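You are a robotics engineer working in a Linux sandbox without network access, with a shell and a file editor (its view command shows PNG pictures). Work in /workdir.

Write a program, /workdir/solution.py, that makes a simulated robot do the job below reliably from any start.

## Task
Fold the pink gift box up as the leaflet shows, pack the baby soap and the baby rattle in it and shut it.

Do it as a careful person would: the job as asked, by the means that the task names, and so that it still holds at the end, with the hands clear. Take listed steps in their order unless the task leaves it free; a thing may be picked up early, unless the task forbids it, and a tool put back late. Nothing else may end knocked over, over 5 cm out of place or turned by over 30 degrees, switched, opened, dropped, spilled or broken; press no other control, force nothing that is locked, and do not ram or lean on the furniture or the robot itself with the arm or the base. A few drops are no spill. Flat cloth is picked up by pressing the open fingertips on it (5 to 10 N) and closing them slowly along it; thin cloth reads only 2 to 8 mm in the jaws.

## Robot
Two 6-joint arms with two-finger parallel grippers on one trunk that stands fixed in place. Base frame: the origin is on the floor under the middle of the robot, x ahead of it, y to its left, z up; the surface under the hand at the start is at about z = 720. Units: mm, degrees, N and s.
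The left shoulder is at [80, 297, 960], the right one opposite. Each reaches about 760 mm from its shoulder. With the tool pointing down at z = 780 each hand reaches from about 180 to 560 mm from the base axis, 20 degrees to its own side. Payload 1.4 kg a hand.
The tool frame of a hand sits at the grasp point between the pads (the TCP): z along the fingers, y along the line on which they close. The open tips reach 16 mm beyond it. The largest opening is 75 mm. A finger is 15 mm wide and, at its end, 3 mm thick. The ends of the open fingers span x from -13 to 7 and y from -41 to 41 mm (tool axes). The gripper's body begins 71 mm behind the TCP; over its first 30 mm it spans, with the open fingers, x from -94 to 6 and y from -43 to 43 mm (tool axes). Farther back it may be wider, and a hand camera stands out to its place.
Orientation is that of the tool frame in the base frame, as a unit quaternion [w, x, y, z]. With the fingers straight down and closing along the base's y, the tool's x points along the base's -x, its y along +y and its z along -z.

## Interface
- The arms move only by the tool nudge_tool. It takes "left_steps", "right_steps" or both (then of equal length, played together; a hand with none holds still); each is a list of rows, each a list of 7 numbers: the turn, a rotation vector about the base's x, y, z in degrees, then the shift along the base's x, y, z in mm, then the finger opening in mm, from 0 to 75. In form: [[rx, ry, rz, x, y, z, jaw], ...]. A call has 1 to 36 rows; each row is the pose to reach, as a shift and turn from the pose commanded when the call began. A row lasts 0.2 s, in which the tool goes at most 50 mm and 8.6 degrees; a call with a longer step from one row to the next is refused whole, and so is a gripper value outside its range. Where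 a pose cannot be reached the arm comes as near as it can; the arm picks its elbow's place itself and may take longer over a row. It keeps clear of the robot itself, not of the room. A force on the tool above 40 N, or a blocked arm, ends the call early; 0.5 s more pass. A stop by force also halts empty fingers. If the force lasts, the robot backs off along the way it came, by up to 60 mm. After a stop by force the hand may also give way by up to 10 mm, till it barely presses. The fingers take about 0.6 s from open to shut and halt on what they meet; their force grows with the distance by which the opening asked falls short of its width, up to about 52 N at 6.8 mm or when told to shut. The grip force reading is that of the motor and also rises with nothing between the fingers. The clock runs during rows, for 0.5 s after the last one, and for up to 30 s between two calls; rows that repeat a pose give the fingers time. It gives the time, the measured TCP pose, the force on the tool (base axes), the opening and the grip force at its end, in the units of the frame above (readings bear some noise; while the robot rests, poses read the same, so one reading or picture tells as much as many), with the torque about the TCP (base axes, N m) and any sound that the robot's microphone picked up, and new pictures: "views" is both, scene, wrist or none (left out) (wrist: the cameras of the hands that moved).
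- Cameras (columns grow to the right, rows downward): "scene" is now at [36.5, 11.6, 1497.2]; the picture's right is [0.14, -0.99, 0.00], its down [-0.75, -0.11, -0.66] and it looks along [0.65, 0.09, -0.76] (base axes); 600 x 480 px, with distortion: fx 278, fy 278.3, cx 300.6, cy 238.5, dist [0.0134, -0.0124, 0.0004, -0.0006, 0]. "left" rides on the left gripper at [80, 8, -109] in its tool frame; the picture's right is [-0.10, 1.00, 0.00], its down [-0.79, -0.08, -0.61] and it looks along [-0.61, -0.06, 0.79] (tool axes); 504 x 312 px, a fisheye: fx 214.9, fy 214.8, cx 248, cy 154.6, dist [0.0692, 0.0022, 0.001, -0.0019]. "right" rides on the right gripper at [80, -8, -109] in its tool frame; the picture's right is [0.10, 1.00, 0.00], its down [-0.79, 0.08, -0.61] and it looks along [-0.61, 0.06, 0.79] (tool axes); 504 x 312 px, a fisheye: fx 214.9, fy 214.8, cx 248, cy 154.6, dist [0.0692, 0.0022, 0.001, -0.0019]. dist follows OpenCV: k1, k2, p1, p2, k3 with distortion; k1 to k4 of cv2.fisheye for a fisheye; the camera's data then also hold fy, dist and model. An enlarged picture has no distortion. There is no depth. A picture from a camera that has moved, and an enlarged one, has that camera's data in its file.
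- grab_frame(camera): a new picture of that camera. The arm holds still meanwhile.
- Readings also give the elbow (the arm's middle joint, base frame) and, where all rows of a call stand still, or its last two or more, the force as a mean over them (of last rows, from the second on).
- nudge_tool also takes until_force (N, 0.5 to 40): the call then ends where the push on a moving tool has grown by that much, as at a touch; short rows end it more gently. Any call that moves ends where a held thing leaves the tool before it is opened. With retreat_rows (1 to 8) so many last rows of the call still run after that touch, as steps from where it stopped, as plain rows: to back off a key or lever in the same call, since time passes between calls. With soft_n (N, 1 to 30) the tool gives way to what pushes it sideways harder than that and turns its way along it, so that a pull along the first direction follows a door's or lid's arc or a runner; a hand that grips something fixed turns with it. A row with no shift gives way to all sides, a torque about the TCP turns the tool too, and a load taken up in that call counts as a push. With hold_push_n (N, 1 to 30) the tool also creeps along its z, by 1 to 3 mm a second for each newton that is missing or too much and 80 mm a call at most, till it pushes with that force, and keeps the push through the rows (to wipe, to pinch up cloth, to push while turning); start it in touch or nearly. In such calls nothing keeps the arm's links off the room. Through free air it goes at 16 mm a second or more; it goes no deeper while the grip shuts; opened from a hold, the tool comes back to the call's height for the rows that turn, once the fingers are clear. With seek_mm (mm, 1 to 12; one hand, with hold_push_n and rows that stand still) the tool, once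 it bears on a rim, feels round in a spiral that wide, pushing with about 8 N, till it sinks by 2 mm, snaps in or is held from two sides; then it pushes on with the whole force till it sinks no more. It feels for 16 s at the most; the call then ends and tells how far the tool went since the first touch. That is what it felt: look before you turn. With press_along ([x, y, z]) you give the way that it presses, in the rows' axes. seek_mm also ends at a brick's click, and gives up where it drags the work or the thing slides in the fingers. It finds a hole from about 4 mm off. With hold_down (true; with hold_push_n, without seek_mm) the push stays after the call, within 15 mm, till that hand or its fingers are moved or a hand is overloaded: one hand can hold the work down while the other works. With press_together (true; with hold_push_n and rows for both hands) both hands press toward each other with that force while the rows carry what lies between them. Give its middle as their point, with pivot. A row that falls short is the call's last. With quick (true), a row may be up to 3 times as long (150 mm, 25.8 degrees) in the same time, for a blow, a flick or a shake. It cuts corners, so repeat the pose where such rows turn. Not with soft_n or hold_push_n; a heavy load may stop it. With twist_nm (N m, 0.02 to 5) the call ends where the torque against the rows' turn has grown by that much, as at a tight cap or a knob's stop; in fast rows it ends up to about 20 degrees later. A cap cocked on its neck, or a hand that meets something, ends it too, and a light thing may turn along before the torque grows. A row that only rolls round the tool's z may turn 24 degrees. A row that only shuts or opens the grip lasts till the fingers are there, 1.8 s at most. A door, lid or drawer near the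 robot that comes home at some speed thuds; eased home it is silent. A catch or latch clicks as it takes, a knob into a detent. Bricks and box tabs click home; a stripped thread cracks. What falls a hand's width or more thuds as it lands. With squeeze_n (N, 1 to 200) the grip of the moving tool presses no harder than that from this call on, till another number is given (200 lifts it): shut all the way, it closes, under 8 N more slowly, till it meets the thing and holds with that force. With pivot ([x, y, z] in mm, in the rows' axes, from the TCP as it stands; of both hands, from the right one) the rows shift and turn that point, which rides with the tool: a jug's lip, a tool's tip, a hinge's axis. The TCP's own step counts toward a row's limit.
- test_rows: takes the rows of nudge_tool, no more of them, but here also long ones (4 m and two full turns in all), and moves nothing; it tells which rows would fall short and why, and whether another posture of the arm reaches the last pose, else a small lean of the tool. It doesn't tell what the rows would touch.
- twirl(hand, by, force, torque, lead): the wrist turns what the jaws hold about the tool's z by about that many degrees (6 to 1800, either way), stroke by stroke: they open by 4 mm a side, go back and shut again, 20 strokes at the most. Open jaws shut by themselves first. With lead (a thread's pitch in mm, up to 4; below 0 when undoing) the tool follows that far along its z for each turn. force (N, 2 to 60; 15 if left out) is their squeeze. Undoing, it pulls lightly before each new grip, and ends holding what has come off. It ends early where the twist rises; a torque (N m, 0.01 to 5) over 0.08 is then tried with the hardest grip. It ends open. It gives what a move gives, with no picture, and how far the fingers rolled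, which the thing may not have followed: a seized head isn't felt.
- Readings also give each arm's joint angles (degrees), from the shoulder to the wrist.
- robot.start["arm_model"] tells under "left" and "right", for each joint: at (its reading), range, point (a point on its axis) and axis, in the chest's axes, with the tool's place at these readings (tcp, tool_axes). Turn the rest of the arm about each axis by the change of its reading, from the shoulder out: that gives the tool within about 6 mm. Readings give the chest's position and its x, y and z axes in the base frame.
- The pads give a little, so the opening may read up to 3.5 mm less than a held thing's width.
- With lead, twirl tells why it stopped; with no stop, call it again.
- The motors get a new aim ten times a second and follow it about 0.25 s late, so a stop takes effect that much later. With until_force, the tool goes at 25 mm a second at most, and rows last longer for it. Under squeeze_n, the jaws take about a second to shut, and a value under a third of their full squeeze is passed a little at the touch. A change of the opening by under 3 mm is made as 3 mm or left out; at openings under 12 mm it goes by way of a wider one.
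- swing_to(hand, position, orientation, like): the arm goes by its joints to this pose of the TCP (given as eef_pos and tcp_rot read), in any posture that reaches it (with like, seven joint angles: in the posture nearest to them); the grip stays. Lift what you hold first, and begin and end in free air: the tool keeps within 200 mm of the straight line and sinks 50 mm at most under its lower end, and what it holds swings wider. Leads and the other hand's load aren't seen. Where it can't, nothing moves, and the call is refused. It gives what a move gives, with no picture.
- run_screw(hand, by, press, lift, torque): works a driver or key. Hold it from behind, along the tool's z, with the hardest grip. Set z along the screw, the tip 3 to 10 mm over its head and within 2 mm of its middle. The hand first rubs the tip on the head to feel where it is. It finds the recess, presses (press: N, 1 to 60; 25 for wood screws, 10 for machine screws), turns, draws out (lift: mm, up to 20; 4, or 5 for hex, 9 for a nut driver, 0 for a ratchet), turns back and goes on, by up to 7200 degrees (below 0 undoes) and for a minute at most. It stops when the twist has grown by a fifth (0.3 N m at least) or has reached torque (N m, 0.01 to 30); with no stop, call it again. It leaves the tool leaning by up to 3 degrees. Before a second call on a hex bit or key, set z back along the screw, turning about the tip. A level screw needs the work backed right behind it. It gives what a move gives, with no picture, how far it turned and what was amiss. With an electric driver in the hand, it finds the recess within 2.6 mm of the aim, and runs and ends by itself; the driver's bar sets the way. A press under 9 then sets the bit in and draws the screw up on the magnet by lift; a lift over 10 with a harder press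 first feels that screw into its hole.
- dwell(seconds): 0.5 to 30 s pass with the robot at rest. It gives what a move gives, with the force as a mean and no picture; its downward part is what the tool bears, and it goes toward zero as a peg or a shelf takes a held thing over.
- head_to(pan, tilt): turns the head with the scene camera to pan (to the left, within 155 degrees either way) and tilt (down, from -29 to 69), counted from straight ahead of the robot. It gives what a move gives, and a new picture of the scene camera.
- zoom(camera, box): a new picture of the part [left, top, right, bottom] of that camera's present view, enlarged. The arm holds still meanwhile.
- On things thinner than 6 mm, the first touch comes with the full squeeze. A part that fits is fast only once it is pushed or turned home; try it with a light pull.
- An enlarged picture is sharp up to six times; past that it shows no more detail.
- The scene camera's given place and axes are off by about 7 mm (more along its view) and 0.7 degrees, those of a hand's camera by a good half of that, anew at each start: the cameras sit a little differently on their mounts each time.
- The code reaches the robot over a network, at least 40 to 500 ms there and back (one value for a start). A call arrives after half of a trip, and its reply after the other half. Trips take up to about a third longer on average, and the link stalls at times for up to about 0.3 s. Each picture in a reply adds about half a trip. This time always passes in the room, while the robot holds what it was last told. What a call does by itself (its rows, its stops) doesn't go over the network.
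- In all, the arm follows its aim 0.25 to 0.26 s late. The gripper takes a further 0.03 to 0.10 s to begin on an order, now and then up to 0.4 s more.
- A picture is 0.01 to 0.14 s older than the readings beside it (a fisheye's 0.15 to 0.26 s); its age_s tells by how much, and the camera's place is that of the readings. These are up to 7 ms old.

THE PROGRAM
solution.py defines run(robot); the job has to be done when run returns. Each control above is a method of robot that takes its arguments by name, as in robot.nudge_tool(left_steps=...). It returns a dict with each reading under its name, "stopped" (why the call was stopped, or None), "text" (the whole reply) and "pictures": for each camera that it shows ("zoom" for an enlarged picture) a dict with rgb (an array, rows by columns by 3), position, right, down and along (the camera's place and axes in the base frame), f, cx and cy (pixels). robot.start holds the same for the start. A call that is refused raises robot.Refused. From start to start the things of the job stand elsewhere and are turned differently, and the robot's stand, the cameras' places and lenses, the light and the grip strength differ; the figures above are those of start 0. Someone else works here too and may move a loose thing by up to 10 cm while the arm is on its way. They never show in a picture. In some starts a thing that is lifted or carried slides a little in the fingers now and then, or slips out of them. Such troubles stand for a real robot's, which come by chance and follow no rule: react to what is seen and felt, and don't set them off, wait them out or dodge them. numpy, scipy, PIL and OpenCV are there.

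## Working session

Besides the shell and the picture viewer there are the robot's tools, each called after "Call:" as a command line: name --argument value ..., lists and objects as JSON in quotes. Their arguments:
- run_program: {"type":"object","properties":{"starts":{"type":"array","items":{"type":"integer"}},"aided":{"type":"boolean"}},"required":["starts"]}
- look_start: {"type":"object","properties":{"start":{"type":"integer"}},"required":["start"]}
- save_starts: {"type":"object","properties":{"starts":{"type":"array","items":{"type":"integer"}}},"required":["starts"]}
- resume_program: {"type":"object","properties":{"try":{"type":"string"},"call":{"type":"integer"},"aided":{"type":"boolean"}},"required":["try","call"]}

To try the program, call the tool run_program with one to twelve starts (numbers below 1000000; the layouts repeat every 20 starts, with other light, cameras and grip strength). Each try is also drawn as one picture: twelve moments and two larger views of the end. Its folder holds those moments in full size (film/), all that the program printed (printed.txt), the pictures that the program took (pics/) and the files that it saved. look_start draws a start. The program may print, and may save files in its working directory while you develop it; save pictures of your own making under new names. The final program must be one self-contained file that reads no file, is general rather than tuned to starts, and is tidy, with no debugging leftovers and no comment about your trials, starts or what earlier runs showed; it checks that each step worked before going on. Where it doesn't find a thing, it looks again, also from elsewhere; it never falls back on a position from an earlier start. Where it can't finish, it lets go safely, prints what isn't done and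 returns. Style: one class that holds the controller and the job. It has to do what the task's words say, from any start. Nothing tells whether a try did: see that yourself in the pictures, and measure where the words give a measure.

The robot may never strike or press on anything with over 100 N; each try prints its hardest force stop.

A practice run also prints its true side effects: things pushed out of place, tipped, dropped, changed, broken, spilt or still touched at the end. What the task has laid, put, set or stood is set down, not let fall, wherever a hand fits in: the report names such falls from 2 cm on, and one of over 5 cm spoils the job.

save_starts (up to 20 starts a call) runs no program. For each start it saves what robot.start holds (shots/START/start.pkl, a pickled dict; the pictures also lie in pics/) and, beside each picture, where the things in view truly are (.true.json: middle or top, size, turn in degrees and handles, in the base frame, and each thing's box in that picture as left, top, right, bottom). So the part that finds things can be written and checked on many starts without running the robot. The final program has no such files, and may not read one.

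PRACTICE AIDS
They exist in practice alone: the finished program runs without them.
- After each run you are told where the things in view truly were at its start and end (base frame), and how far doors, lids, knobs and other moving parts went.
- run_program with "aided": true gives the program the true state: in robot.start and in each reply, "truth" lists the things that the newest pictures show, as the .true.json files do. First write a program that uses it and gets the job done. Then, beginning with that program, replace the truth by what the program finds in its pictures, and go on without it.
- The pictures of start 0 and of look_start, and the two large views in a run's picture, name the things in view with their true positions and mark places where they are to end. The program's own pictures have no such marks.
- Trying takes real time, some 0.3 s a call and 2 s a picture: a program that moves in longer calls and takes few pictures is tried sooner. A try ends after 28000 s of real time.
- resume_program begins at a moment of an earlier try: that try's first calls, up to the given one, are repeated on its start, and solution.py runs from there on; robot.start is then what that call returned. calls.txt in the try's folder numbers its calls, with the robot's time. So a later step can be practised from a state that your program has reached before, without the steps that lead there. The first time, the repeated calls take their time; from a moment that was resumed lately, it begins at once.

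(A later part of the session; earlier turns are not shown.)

Call:
run_program --starts '[0,8,13,15]' --aided true

```text
start 0: the program ran to its end; ended at 1344 s after 702 calls; force stops 0; side effects: none; picture: runs/048_start0/film.png
truly, at the start (base frame, mm): pink gift box middle [429.0, 115.0, 721.0], turned 178.0 degrees; baby soap middle [547.0, 313.0, 729.0], turned 113.0 degrees; pink gift box inside top [429.0, 113.0, 723.0], turned 178.0 degrees; baby rattle middle [533.0, -309.0, 729.0], turned 130.0 degrees; pink gift box inner wall middle [434.0, 268.0, 721.0], turned to -0.0 degrees (shut 90.0, open 0.0); pink gift box wall top middle [433.0, 238.0, 721.0], turned to -0.0 degrees (shut 90.0, open 0.0); pink gift box front wall middle [432.0, 208.0, 721.0], turned to -0.0 degrees (shut 90.0, open 0.0); pink gift box right front ear middle [319.0, 211.0, 721.0], turned to -0.0 degrees (shut 90.0, open 0.0); pink gift box left front ear middle [545.0, 204.0, 721.0], turned to -0.0 degrees (shut 90.0, open 0.0); pink gift box right side middle [316.0, 119.0, 721.0], turned to -0.0 degrees (shut 90.0, open 0.0); pink gift box left side middle [542.0, 112.0, 721.0], turned to -0.0 degrees (shut 90.0, open 0.0); pink gift box back wall middle [426.0, 22.0, 721.0], turned to -0.0 degrees (shut 90.0, open 0.0); pink gift box right back ear middle [313.0, 26.0, 721.0], turned to 0.0 degrees (shut 90.0, open 0.0); pink gift box left back ear middle [539.0, 19.0, 721.0], turned to 0.0 degrees (shut 90.0, open 0.0); pink gift box lid middle [423.0, -66.0, 721.0], turned to -0.0 degrees (shut 90.0, open 0.0); pink gift box right lid wing middle [321.0, -66.0, 721.0], turned to 0.0 degrees (shut 90.0, open 0.0)
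truly, at the end (base frame, mm): pink gift box middle [378.0, 39.0, 722.0], turned -179.0 degrees; baby soap middle [547.0, 313.0, 729.0], turned 113.0 degrees; baby rattle middle [533.0, -309.0, 729.0], turned 130.0 degrees; pink gift box wall top middle [377.0, 103.0, 775.0], turned to 83.6 degrees (shut 90.0, open 0.0); pink gift box right front ear middle [320.0, 102.0, 748.0], turned to 89.6 degrees (shut 90.0, open 0.0); pink gift box front wall middle [377.0, 106.0, 748.0], turned to 89.5 degrees (shut 90.0, open 0.0); pink gift box inner wall middle [377.0, 99.0, 749.0], turned to 95.5 degrees (shut 90.0, open 0.0); pink gift box lid flap middle [377.0, 95.0, 752.0], turned to 87.1 degrees (shut 90.0, open 0.0); pink gift box right side middle [291.0, 39.0, 748.0], turned to 89.3 degrees (shut 90.0, open 0.0); pink gift box right lid wing middle [297.0, 34.0, 754.0], turned to 93.1 degrees (shut 90.0, open 0.0); screwdriver middle [680.0, -419.0, 731.0], turned 84.0 degrees; pink gift box lid middle [378.0, 32.0, 774.0], turned to 92.7 degrees (shut 90.0, open 0.0); pink gift box right back ear middle [321.0, -25.0, 748.0], turned to 89.6 degrees (shut 90.0, open 0.0); pink gift box back wall middle [378.0, -28.0, 748.0], turned to 87.6 degrees (shut 90.0, open 0.0); pink gift box left lid wing middle [458.0, 36.0, 755.0], turned to 94.1 degrees (shut 90.0, open 0.0); pink gift box left side middle [464.0, 40.0, 748.0], turned to 89.6 degrees (shut 90.0, open 0.0)
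truly, parts that move: pink gift box inner wall turns from 90 (shut) to 0 (open) degrees: -0 at the start, -0 to 104.9 on the way, 95.5 at the end; pink gift box wall top turns from 90 (shut) to 0 (open) degrees: -0 at the start, -0.1 to 96.8 on the way, 83.6 at the end; pink gift box front wall turns from 90 (shut) to 0 (open) degrees: -0 at the start, -0 to 90.5 on the way, 89.5 at the end; pink gift box right front ear turns from 90 (shut) to 0 (open) degrees: -0 at the start, -70.7 to 114.7 on the way, 89.6 at the end; pink gift box left front ear turns from 90 (shut) to 0 (open) degrees: -0 at the start, -49.1 to 127.6 on the way, 89.6 at the end; pink gift box right side turns from 90 (shut) to 0 (open) degrees: -0 at the start, -0 to 158.6 on the way, 89.3 at the end; pink gift box left side turns from 90 (shut) to 0 (open) degrees: -0 at the start, -0 to 152 on the way, 89.6 at the end; pink gift box back wall turns from 90 (shut) to 0 (open) degrees: -0 at the start, -0.4 to 90.5 on the way, 87.6 at the end
NOTE 500 927.5  ['heard: click, click']

start 8: the program ran to its end; ended at 1502 s after 745 calls; force stops 0; side effects: none; picture: runs/048_start8/film.png
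truly, at the start (base frame, mm): pink gift box middle [301.0, 37.0, 721.0], turned 159.0 degrees; baby soap middle [496.0, 259.0, 729.0], turned 179.0 degrees; pink gift box inside top [300.0, 36.0, 723.0], turned 159.0 degrees; baby rattle middle [519.0, -275.0, 729.0], turned 177.0 degrees; pink gift box inner wall middle [355.0, 180.0, 721.0], turned to 0.0 degrees (shut 90.0, open 0.0); pink gift box wall top middle [345.0, 152.0, 721.0], turned to -0.0 degrees (shut 90.0, open 0.0); pink gift box front wall middle [334.0, 124.0, 721.0], turned to -0.0 degrees (shut 90.0, open 0.0); pink gift box left front ear middle [440.0, 83.0, 721.0], turned to -0.0 degrees (shut 90.0, open 0.0); pink gift box right front ear middle [228.0, 164.0, 721.0], turned to -0.0 degrees (shut 90.0, open 0.0); pink gift box left side middle [407.0, -3.0, 721.0], turned to -0.0 degrees (shut 90.0, open 0.0); pink gift box right side middle [195.0, 77.0, 721.0], turned to -0.0 degrees (shut 90.0, open 0.0); pink gift box lid flap middle [207.0, -210.0, 721.0], turned to 0.0 degrees (shut 90.0, open 0.0); screwdriver middle [580.0, -419.0, 731.0], turned 84.0 degrees; pink gift box back wall middle [268.0, -50.0, 721.0], turned to -0.0 degrees (shut 90.0, open 0.0); pink gift box left back ear middle [374.0, -90.0, 721.0], turned to 0.0 degrees (shut 90.0, open 0.0); pink gift box left lid wing middle [330.0, -171.0, 721.0], turned to 0.0 degrees (shut 90.0, open 0.0)
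truly, at the end (base frame, mm): pink gift box middle [376.0, 38.0, 722.0], turned 180.0 degrees; baby soap middle [496.0, 261.0, 729.0], turned 176.0 degrees; baby rattle middle [519.0, -275.0, 729.0], turned 177.0 degrees; screwdriver middle [580.0, -419.0, 731.0], turned 84.0 degrees; pink gift box wall top middle [376.0, 101.0, 775.0], turned to 81.6 degrees (shut 90.0, open 0.0); pink gift box right front ear middle [319.0, 101.0, 748.0], turned to 89.6 degrees (shut 90.0, open 0.0); pink gift box front wall middle [376.0, 105.0, 748.0], turned to 89.5 degrees (shut 90.0, open 0.0); pink gift box inner wall middle [376.0, 98.0, 749.0], turned to 97.5 degrees (shut 90.0, open 0.0); pink gift box lid flap middle [376.0, 93.0, 750.0], turned to 86.5 degrees (shut 90.0, open 0.0); screwdriver middle [618.0, 501.0, 733.0], turned 42.0 degrees; pink gift box right side middle [289.0, 38.0, 748.0], turned to 89.9 degrees (shut 90.0, open 0.0); pink gift box right lid wing middle [294.0, 34.0, 754.0], turned to 90.1 degrees (shut 90.0, open 0.0); pink gift box lid middle [376.0, 31.0, 773.0], turned to 93.3 degrees (shut 90.0, open 0.0); pink gift box right back ear middle [319.0, -26.0, 748.0], turned to 89.5 degrees (shut 90.0, open 0.0); pink gift box back wall middle [376.0, -30.0, 748.0], turned to 87.7 degrees (shut 90.0, open 0.0); pink gift box left lid wing middle [457.0, 33.0, 754.0], turned to 93.2 degrees (shut 90.0, open 0.0)
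truly, parts that move: pink gift box inner wall turns from 90 (shut) to 0 (open) degrees: 0 at the start, 0 to 108.9 on the way, 97.5 at the end; pink gift box wall top turns from 90 (shut) to 0 (open) degrees: -0 at the start, -0.1 to 96.2 on the way, 81.6 at the end; pink gift box front wall turns from 90 (shut) to 0 (open) degrees: -0 at the start, -0 to 90.6 on the way, 89.5 at the end; pink gift box left front ear turns from 90 (shut) to 0 (open) degrees: -0 at the start, -56.5 to 127.5 on the way, 89.6 at the end; pink gift box right front ear turns from 90 (shut) to 0 (open) degrees: -0 at the start, -69.3 to 117.4 on the way, 89.6 at the end; pink gift box left side turns from 90 (shut) to 0 (open) degrees: -0 at the start, -0 to 154.3 on the way, 89.5 at the end; pink gift box right side turns from 90 (shut) to 0 (open) degrees: -0 at the start, -0 to 158.1 on the way, 89.9 at the end; pink gift box lid flap turns from 90 (shut) to 0 (open) degrees: 0 at the start, 0 to 116.4 on the way, 86.5 at the end
NOTE 551 1081.1  ['heard: click, click']

start 13: the program ran to its end; ended at 1023 s after 549 calls; force stops 0; side effects: none; picture: runs/048_start13/film.png
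truly, at the start (base frame, mm): pink gift box middle [467.0, -39.0, 721.0], turned 151.0 degrees; baby soap middle [633.0, 181.0, 729.0], turned 73.0 degrees; pink gift box inside top [466.0, -40.0, 723.0], turned 151.0 degrees; baby rattle middle [644.0, -381.0, 729.0], turned 114.0 degrees; pink gift box lid flap middle [339.0, -271.0, 721.0], turned to 0.0 degrees (shut 90.0, open 0.0); pink gift box lid middle [380.0, -198.0, 721.0], turned to -0.0 degrees (shut 90.0, open 0.0); pink gift box left lid wing middle [467.0, -249.0, 721.0], turned to 0.0 degrees (shut 90.0, open 0.0); pink gift box right lid wing middle [289.0, -151.0, 721.0], turned to 0.0 degrees (shut 90.0, open 0.0); loose right pink cabinet door middle [742.0, 677.0, 855.0], turned 132.0 degrees; screwdriver middle [768.0, 401.0, 733.0], turned 42.0 degrees
truly, at the end (base frame, mm): pink gift box middle [384.0, 39.0, 722.0], turned 179.0 degrees; baby soap middle [633.0, 181.0, 729.0], turned 73.0 degrees; pink gift box inside top [384.0, 37.0, 723.0], turned 179.0 degrees; baby rattle middle [644.0, -381.0, 729.0], turned 114.0 degrees; pink gift box lid flap middle [382.0, -226.0, 722.0], turned to 0.1 degrees (shut 90.0, open 0.0); pink gift box right lid wing middle [281.0, -144.0, 722.0], turned to 0.1 degrees (shut 90.0, open 0.0); pink gift box lid middle [382.0, -142.0, 722.0], turned to 0.0 degrees (shut 90.0, open 0.0); pink gift box wall top middle [385.0, 102.0, 775.0], turned to 75.7 degrees (shut 90.0, open 0.0); pink gift box right front ear middle [327.0, 103.0, 749.0], turned to 89.6 degrees (shut 90.0, open 0.0); pink gift box front wall middle [385.0, 106.0, 748.0], turned to 89.6 degrees (shut 90.0, open 0.0); pink gift box inner wall middle [385.0, 99.0, 750.0],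 turned to 103.2 degrees (shut 90.0, open 0.0); pink gift box left front ear middle [442.0, 102.0, 749.0], turned to 89.6 degrees (shut 90.0, open 0.0); pink gift box left lid wing middle [484.0, -146.0, 722.0], turned to 0.1 degrees (shut 90.0, open 0.0); pink gift box right side middle [297.0, 40.0, 748.0], turned to 88.7 degrees (shut 90.0, open 0.0); pink gift box back wall middle [383.0, -54.0, 721.0], turned to -0.0 degrees (shut 90.0, open 0.0); pink gift box right back ear middle [325.0, -28.0, 749.0], turned to 81.8 degrees (shut 90.0, open 0.0)
truly, parts that move: pink gift box lid flap turns from 90 (shut) to 0 (open) degrees: 0 at the start, 0 to 0.1 on the way, 0.1 at the end; pink gift box lid turns from 90 (shut) to 0 (open) degrees: -0 at the start, -0 to 0.8 on the way, 0 at the end; pink gift box left lid wing turns from 90 (shut) to 0 (open) degrees: 0 at the start, 0 to 0.1 on the way, 0.1 at the end; pink gift box right lid wing turns from 90 (shut) to 0 (open) degrees: 0 at the start, 0 to 0.1 on the way, 0.1 at the end; pink gift box right front ear turns from 90 (shut) to 0 (open) degrees: -0 at the start, -40 to 115.5 on the way, 89.6 at the end; pink gift box right side turns from 90 (shut) to 0 (open) degrees: -0 at the start, -0 to 149.6 on the way, 88.7 at the end; pink gift box inner wall turns from 90 (shut) to 0 (open) degrees: -0 at the start, -0 to 110.2 on the way, 103.2 at the end; pink gift box wall top turns from 90 (shut) to 0 (open) degrees: -0 at the start, -0.1 to 91.3 on the way, 75.7 at the end
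NOTE 526 974.9 stopped in row 3 (left hand): the held thing left the tool; the commanded pose is now the  ['stopped in row 3 (left hand): the held thing left the tool; the commanded pose is now the measured one']
NOTE 527 977.1 stopped in row 5 (left hand): the held thing left the tool; the commanded pose is now the  ['stopped in row 5 (left hand): the held thing left the tool; the commanded pose is now the measured one']
FAIL 549 RuntimeError('no click') ['job:1252']

start 15: the program ran to its end; ended at 1734 s after 806 calls; force stops 0; side effects: none; picture: runs/048_start15/film.png
truly, at the start (base frame, mm): pink gift box middle [365.0, 31.0, 721.0], turned -155.0 degrees; baby soap middle [562.0, 244.0, 729.0], turned -156.0 degrees; pink gift box inside top [365.0, 30.0, 723.0], turned -155.0 degrees; baby rattle middle [603.0, -325.0, 729.0], turned 7.0 degrees; right pink door pivot pin middle [508.0, 749.0, 866.0], slid to -0.0 (shut 0.0, open 8.0); pink gift box inner wall middle [299.0, 169.0, 721.0], turned to -0.0 degrees (shut 90.0, open 0.0); pink gift box right lid wing middle [352.0, -179.0, 721.0], turned to 0.0 degrees (shut 90.0, open 0.0); cabinet top panel middle [334.0, -765.0, 740.0], turned -94.0 degrees; pink gift box left front ear middle [427.0, 164.0, 721.0], turned to -0.0 degrees (shut 90.0, open 0.0); screwdriver middle [718.0, 501.0, 733.0], turned 42.0 degrees; pink gift box wall top middle [312.0, 143.0, 721.0], turned to -0.0 degrees (shut 90.0, open 0.0); pink gift box lid flap middle [479.0, -208.0, 721.0], turned to 0.0 degrees (shut 90.0, open 0.0); loose right pink cabinet door middle [692.0, 777.0, 855.0], turned 132.0 degrees; pink gift box front wall middle [325.0, 116.0, 721.0], turned to -0.0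 degrees (shut 90.0, open 0.0)
truly, at the end (base frame, mm): pink gift box middle [380.0, 45.0, 722.0], turned -180.0 degrees; baby soap middle [562.0, 244.0, 729.0], turned -156.0 degrees; baby rattle middle [603.0, -325.0, 729.0], turned 7.0 degrees; pink gift box wall top middle [380.0, 108.0, 775.0], turned to 81.5 degrees (shut 90.0, open 0.0); pink gift box right front ear middle [322.0, 108.0, 748.0], turned to 89.6 degrees (shut 90.0, open 0.0); pink gift box front wall middle [380.0, 112.0, 748.0], turned to 89.5 degrees (shut 90.0, open 0.0); pink gift box inner wall middle [380.0, 105.0, 749.0], turned to 97.7 degrees (shut 90.0, open 0.0); pink gift box lid flap middle [380.0, 100.0, 750.0], turned to 86.4 degrees (shut 90.0, open 0.0); pink gift box right side middle [293.0, 45.0, 748.0], turned to 89.6 degrees (shut 90.0, open 0.0); pink gift box right lid wing middle [299.0, 40.0, 754.0], turned to 91.7 degrees (shut 90.0, open 0.0); pink gift box lid middle [380.0, 38.0, 773.0], turned to 93.3 degrees (shut 90.0, open 0.0); screwdriver middle [680.0, -419.0, 731.0], turned 84.0 degrees; pink gift box right back ear middle [323.0, -19.0, 748.0], turned to 89.5 degrees (shut 90.0, open 0.0); pink gift box back wall middle [380.0, -23.0, 748.0], turned to 87.7 degrees (shut 90.0, open 0.0); pink gift box left lid wing middle [460.0, 41.0, 754.0], turned to 95.0 degrees (shut 90.0, open 0.0); pink gift box left side middle [467.0, 45.0, 748.0], turned to 89.5 degrees (shut 90.0, open 0.0)
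truly, parts that move: right pink door pivot pin slides from 0 (shut) to 8 (open) mm: -0 at the start, -0 to -0 on the way, -0 at the end; pink gift box inner wall turns from 90 (shut) to 0 (open) degrees: -0 at the start, -0 to 108 on the way, 97.7 at the end; pink gift box right lid wing turns from 90 (shut) to 0 (open) degrees: 0 at the start, 0 to 156.4 on the way, 91.7 at the end; pink gift box left front ear turns from 90 (shut) to 0 (open) degrees: -0 at the start, -54.7 to 127.8 on the way, 89.6 at the end; pink gift box wall top turns from 90 (shut) to 0 (open) degrees: -0 at the start, -0.1 to 93.5 on the way, 81.5 at the end; pink gift box lid flap turns from 90 (shut) to 0 (open) degrees: 0 at the start, 0 to 114 on the way, 86.4 at the end; pink gift box front wall turns from 90 (shut) to 0 (open) degrees: -0 at the start, -0.1 to 90.5 on the way, 89.5 at the end; pink gift box right front ear turns from 90 (shut) to 0 (open) degrees: -0 at the start, -68.5 to 116 on the way, 89.6 at the end
NOTE 259 514.5 stopped in row 10 (left hand): the arm was blocked (hand on something outside); the comman ['stopped in row 10 (left hand): the arm was blocked (hand on something outside); the commanded pose is now the measured one']
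NOTE 260 517.2 stopped in row 4 (left hand): the arm was blocked (hand on something outside); the command ['stopped in row 4 (left hand): the arm was blocked (hand on something outside); the commanded pose is now the measured one']
NOTE 281 561.6 stopped in row 17 (left hand): the arm was blocked (hand on something outside); the comman ['stopped in row 17 (left hand): the arm was blocked (hand on something outside); the commanded pose is now the measured one']
NOTE 282 564.5 stopped in row 4 (left hand): the arm was blocked (hand on something outside); the command ['stopped in row 4 (left hand): the arm was blocked (hand on something outside); the commanded pose is now the measured one']
NOTE 302 605.8 stopped in row 20 (left hand): the arm was blocked (hand on something outside); the comman ['stopped in row 20 (left hand): the arm was blocked (hand on something outside); the commanded pose is now the measured one']
NOTE 316 633.9 stopped in row 23 (left hand): the arm was blocked (hand on something outside); the comman ['stopped in row 23 (left hand): the arm was blocked (hand on something outside); the commanded pose is now the measured one']
NOTE 571 1203.6 stopped in row 3 (left hand): the held thing left the tool; the commanded pose is now the  ['stopped in row 3 (left hand): the held thing left the tool; the commanded pose is now the measured one']
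NOTE 572 1206.4 stopped in row 5 (left hand): the held thing left the tool; the commanded pose is now the  ['stopped in row 5 (left hand): the held thing left the tool; the commanded pose is now the measured one']
NOTE 581 1225.0  ['heard: click, click']
NOTE 658 1396.6 stopped in row 10 (right hand): the arm was blocked (hand on something outside); the comma ['stopped in row 10 (right hand): the arm was blocked (hand on something outside); the commanded pose is now the measured one']
NOTE 659 1398.6 stopped in row 3 (right hand): the arm was blocked (hand on something outside); the comman ['stopped in row 3 (right hand): the arm was blocked (hand on something outside); the commanded pose is now the measured one']
```

View /workdir/runs/048_start0/film.png

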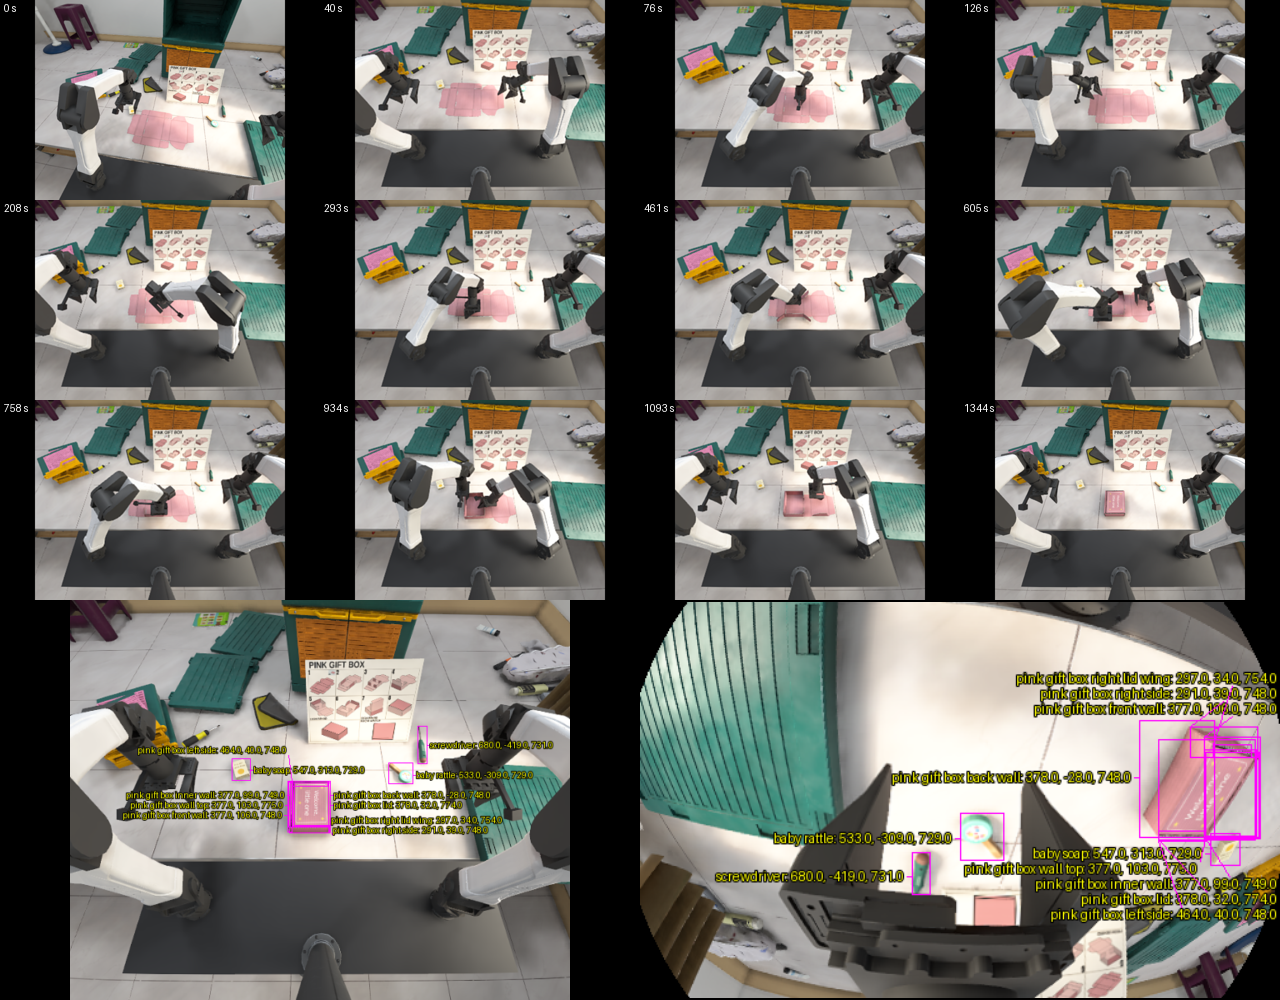

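```bash
cd /workdir; for s in 0 13 15; do echo == $s; grep "push_over\|roll_over" runs/048_start$s/trace.txt | cut -c1-170 | head -24; done
```

```text
== 0
477 878 push_over:1014 l [   7 -206   65][   6 -172   97] j46 g0 F[ 0 -1  1] [ 359.   41. -178.]   
480 LOOK push_over:1014 [0.7] err [ 0.4 -2.5  0.4] top=-0(4) inner=16(8) 
481 881 push_over:1015 l [   6 -192    5][   5 -158   38] j46 g0 F[ 0 -1  1] [ 359.   41. -178.]   
482 883 push_over:1016 l [   3 -170    4][   3 -137   37] j46 g0 F[-3 -1 -2] [ 359.   41. -178.]   
483 886 push_over:1017 l [   2 -141   52][   2 -108   86] j46 g1 F[-4 -3 -3] [ 359.   41. -178.]  inner=19.4 top=14.8 front=22.5 
484 890 push_over:1019 l [  2 -58  89][  2 -25 124] j46 g0 F[ 2 -3  1] [ 359.   41. -178.]  inner=17.5 top=12.9 front=85.3 eFR=89.2 eFL=89 
485 894 push_over:1020 l [  0 -36  42][ 1 -3 74] j45 g0 F[-1  3 10] [ 359.   41. -178.]  inner=44.5 top=84.5 front=86.1 sR=89.7 sL=89.7 
486 896 push_over:1021 l [  0 -36  42][ 0 -3 74] j45 g0 F[-1  6 10] [ 359.   41. -178.]  inner=43.2 top=85 
487 899 push_over:1022 l [   2 -118   58][  1 -84  91] j46 g0 F[-2  1  2] [ 359.   41. -178.]  inner=21.5 top=46.2 front=43.1 eFR=86.8 eFL=86.3 
488 901 roll_over:1034 l [  -1 -140   58][ -2 -85 112] j75 g0 F[ 1  1 -2] [ 359.   41. -178.]   
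489 905 roll_over:1035 l [  3 -67  40][  3 -14  95] j75 g0 F[ 1 -8 -3] [ 359.   41. -177.]  front=90.5 eFR=90.2 eFL=90.2 sL=88.9 
490 908 roll_over:1037 l [  3 -67  39][  3 -26  60] j45 g1 F[ 3 -7  5] [ 359.   41. -178.]  inner=25.9 top=62.5 
491 911 roll_over:1038 l [  2 -67  22][  2 -29  23] j37 g2 F[ 5 -5  6] [ 359.   41. -178.]  inner=42.6 top=96.8 sL=90 
492 912 roll_over:1039 l [  2 -69  20][  2 -45  20] j23 g4 F[-3  1  0] [ 359.   41. -178.]  inner=62.3 top=96.3 front=89.9 eFR=89.6 eFL=89.6 
493 914 roll_over:1042 l [  1 -69  20][  1 -47  21] j21 g17 F[-1  2 -2] [ 359.   41. -178.]  inner=66.5 top=94.3 front=88.9 
494 916 roll_over:1043 l [  1 -69  20][  1 -47  21] j21 g16 F[ 1  1 23] [ 359.   41. -178.]  inner=67.3 top=93.8 
495 918 roll_over:1044 l [  6 -71  13][  6 -48  14] j21 g21 F[ 2 -1 33] [ 359.   41. -178.]  inner=67.8 
496 920 roll_over:1045 l [  1 -69  17][  1 -46  17] j21 g19 F[ 2 -2  7] [ 359.   41. -178.]  inner=69.2 top=92.4 
497 922 roll_over:1046 l [  1 -69  17][  1 -46  18] j21 g18 F[-2  0 -4] [ 359.   41. -178.]  inner=71.3 top=90.9 
498 924 roll_over:1042 l [  1 -68  17][  1 -51  18] j16 g21 F[-4  2 -2] [ 359.   41. -178.]  inner=92.9 top=76.4 
499 926 roll_over:1043 l [  1 -68  15][  1 -58  15] j9 g21 F[ 0  0 20] [ 359.   41. -178.]  inner=104.9 top=75.3 front=89.8 
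500 927 roll_over:1044 l [  3 -69   3][  3 -59   3] j9 g21 F[-1  1 29] [ 359.   41. -177.]  inner=99.1 top=81.3 click, click
501 930 roll_over:1045 l [  1 -68   3][  1 -58   3] j9 g25 F[0 0 0] [ 359.   41. -177.]   
502 932 roll_over:1046 l [  2 -71  20][  2 -52  20] j18 g0 F[-1 -1 -3] [ 359.   41. -177.]  inner=97.9 
== 13
511 940 push_over:1014 l [   4 -207   65][   4 -173   98] j46 g0 F[4 0 0] [383.  38. 179.]   
514 LOOK push_over:1014 [0.67] err [ 1.6 -1.5  0.7]  
515 944 push_over:1015 l [   6 -193    7][   6 -159   41] j46 g0 F[-1 -1  1] [383.  38. 179.]   
516 946 push_over:1016 l [   3 -170    5][   3 -136   38] j46 g0 F[-3 -1 -3] [383.  38. 179.]   
517 949 push_over:1017 l [   2 -145   50][   2 -111   84] j47 g1 F[-4 -4 -3] [383.  38. 179.]  inner=26.1 top=9.2 front=19.4 
518 953 push_over:1019 l [  4 -59  88][  4 -26 123] j46 g0 F[ 1 -2 -2] [383.  38. 179.]  eFR=89 inner=21.4 top=6.4 sL=85.4 front=86.2 eFL=89.1 
519 956 push_over:1020 l [  2 -36  43][ 2 -3 75] j46 g0 F[1 2 9] [383.  38. 179.]  sR=87.1 inner=56.8 top=71.9 sL=87.1 front=87 
520 959 push_over:1021 l [  2 -37  43][ 2 -4 75] j46 g0 F[ 1  7 11] [384.  38. 179.]  inner=55.3 top=73.2 
521 962 push_over:1022 l [   5 -116   59][  5 -82  92] j46 g0 F[3 2 2] [384.  38. 179.]  eFR=86.8 inner=28.6 top=39.1 front=45.1 eFL=84.8 
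522 963 roll_over:1034 l [  -1 -139   60][ -1 -85 113] j75 g0 F[ 1  1 -2] [384.  38. 179.]   
523 968 roll_over:1035 l [  3 -68  40][  3 -15  95] j75 g1 F[-1 -8 -2] [384.  38. 179.]  eFR=90.4 sL=86.5 front=90.5 eFL=91.1 
524 971 roll_over:1037 l [  2 -67  40][  2 -27  61] j44 g1 F[ 4 -6  5] [384.  38. 179.]  eFR=91.3 inner=36.2 top=52.6 eFL=92 
525 973 roll_over:1038 l [  1 -67  24][  1 -29  24] j37 g2 F[ 4 -6  5] [384.  38. 179.]  eFR=92.8 sR=88.7 inner=55 top=84 sL=88.7 eFL=93 
528 978 roll_over:1039 l [  1 -69  21][  1 -46  21] j22 g5 F[-3  1  0] [384.  38. 179.]  eFR=91.7 sR=89.5 inner=68.7 top=91.3 sL=89.5 eFL=91.7 
529 980 roll_over:1042 l [  0 -69  21][  0 -50  21] j18 g16 F[-4  2 -2] [384.  38. 179.]  eFR=89.5 inner=80.5 top=84.6 front=88.8 eFL=89.5 
530 983 roll_over:1043 l [  1 -69  22][  1 -50  23] j18 g17 F[ 3 -2 25] [384.  38. 179.]  inner=81.7 top=83.8 
531 984 roll_over:1044 l [  7 -70  15][  7 -51  15] j18 g20 F[ 0 -1 34] [384.  38. 179.]  inner=82.7 top=83.1 
532 987 roll_over:1045 l [  0 -69  18][  0 -50  18] j18 g18 F[ 2 -2  9] [384.  38. 179.]  inner=84.6 top=81.5 front=89.3 
533 988 roll_over:1046 l [ -1 -69  13][ -1 -49  13] j19 g10 F[ 0  0 -1] [384.  38. 179.]  inner=85.6 front=88.8 
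534 990 roll_over:1042 l [ -1 -70  13][ -1 -59  13] j9 g14 F[-6  3  0] [384.  38. 179.]  inner=110.1 top=69.9 front=90 
535 992 roll_over:1043 l [ -1 -70  15][ -1 -61  15] j8 g37 F[-1  0 19] [384.  38. 179.]   
536 994 roll_over:1044 l [  4 -72  11][  4 -62  11] j8 g37 F[-1  0 30] [384.  38. 179.]  inner=109.4 top=70.8 
537 996 roll_over:1045 l [ -1 -69  14][ -1 -59  14] j8 g37 F[1 0 8] [384.  39. 179.]  inner=108.3 top=71.8 
538 998 roll_over:1046 l [ -1 -72  20][ -1 -54  20] j18 g0 F[ 0 -1 -1] [384.  39. 179.]  inner=106.2 top=72.6 
== 15
556 1164 push_over:1014 l [   7 -206   66][   6 -172   99] j46 g0 F[0 0 2] [353.  26. 179.]   
559 LOOK push_over:1014 [0.68] err [-3.4 -2.2 -0.3] inner=15(11) 
560 1168 push_over:1015 l [   6 -192    5][   5 -159   39] j46 g0 F[ 0 -1  2] [353.  26. 179.]   
561 1171 push_over:1016 l [   2 -169    4][   2 -136   38] j46 g0 F[-3 -2 -3] [353.  26. 179.]   
562 1174 push_over:1017 l [   2 -141   53][   2 -110   85] j44 g1 F[-2 -4 -3] [353.  26. 179.]  inner=25.1 top=12.2 front=20.5 
563 1178 push_over:1019 l [  2 -58  88][  2 -27 121] j44 g0 F[ 2 -3 -1] [353.  26. 179.]  inner=20.1 eFL=89 top=8.8 front=85.6 eFR=89.2 
564 1183 push_over:1020 l [  2 -37  43][ 2 -4 76] j46 g0 F[0 2 9] [353.  26. 179.]  inner=51.7 top=76.2 front=84.4 sL=89.7 sR=89.7 
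565 1185 push_over:1021 l [  1 -38  41][ 1 -5 74] j45 g0 F[ 0  5 11] [353.  26. 179.]  inner=54.8 top=75.7 front=84.9 
566 1189 push_over:1022 l [   2 -116   57][  1 -83  91] j46 g0 F[0 0 3] [353.  26. 179.]  inner=27.9 eFL=86.4 top=40.9 front=43.7 eFR=86.4 
567 1191 roll_over:1034 l [  -1 -139   60][ -1 -86 113] j75 g0 F[ 1  1 -2] [353.  26. 179.]   
568 1195 roll_over:1035 l [  1 -67  39][  1 -14  93] j75 g2 F[ 0 -7 -4] [353.  26. 179.]  eFL=90.2 front=90.5 eFR=90.2 sL=89.2 
569 1198 roll_over:1037 l [  0 -66  38][  0 -26  60] j44 g1 F[ 2 -5  4] [353.  25. 178.]  inner=34.3 top=55.8 
570 1201 roll_over:1038 l [  0 -66  23][  0 -29  23] j35 g2 F[ 4 -5  6] [353.  25. 178.]  inner=50.5 top=90.3 
573 1207 roll_over:1039 l [ -1 -67  19][ -1 -46  20] j20 g3 F[-4  1 -2] [353.  25. 178.]  inner=76 eFL=89.5 top=87.7 front=88.8 eFR=89.5 sL=89.9 
574 1210 roll_over:1042 l [ -1 -67  19][ -1 -48  19] j18 g16 F[-3  2  0] [353.  25. 178.]  inner=83.3 top=82.8 
575 1212 roll_over:1043 l [  0 -67  17][  0 -48  18] j18 g16 F[-1  1 21] [353.  25. 178.]  inner=84.1 top=82.3 
576 1214 roll_over:1044 l [  4 -68  12][  4 -49  12] j18 g18 F[-1  2 31] [353.  25. 178.]  inner=84.8 
577 1217 roll_over:1045 l [  0 -66  17][  0 -47  18] j18 g16 F[ 1 -2  8] [353.  25. 178.]  inner=86 top=81 
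578 1219 roll_over:1046 l [  1 -68  18][  1 -50  19] j17 g13 F[ 1 -2 -5] [353.  25. 178.]  inner=89.4 top=78.8 
579 1221 roll_over:1042 l [ -1 -67  19][ -1 -55  19] j11 g17 F[-3  2  0] [353.  25. 178.]  inner=107.4 top=68.8 front=90.3 
580 1223 roll_over:1043 l [  1 -66  17][  1 -56  17] j9 g22 F[-2  1 21] [353.  26. 178.]  inner=108 top=72.2 
581 1225 roll_over:1044 l [  5 -68  10][  5 -57  10] j9 g23 F[-1  2 30] [353.  26. 178.]  inner=99.6 top=80.8 front=89.6 click, click
582 1227 roll_over:1045 l [ -1 -66  15][ -1 -56  15] j9 g22 F[ 1 -1  6] [353.  26. 178.]   
583 1229 roll_over:1046 l [  0 -71  21][  0 -52  21] j18 g0 F[-1  0 -2] [353.  26. 178.]  inner=98.4 
```

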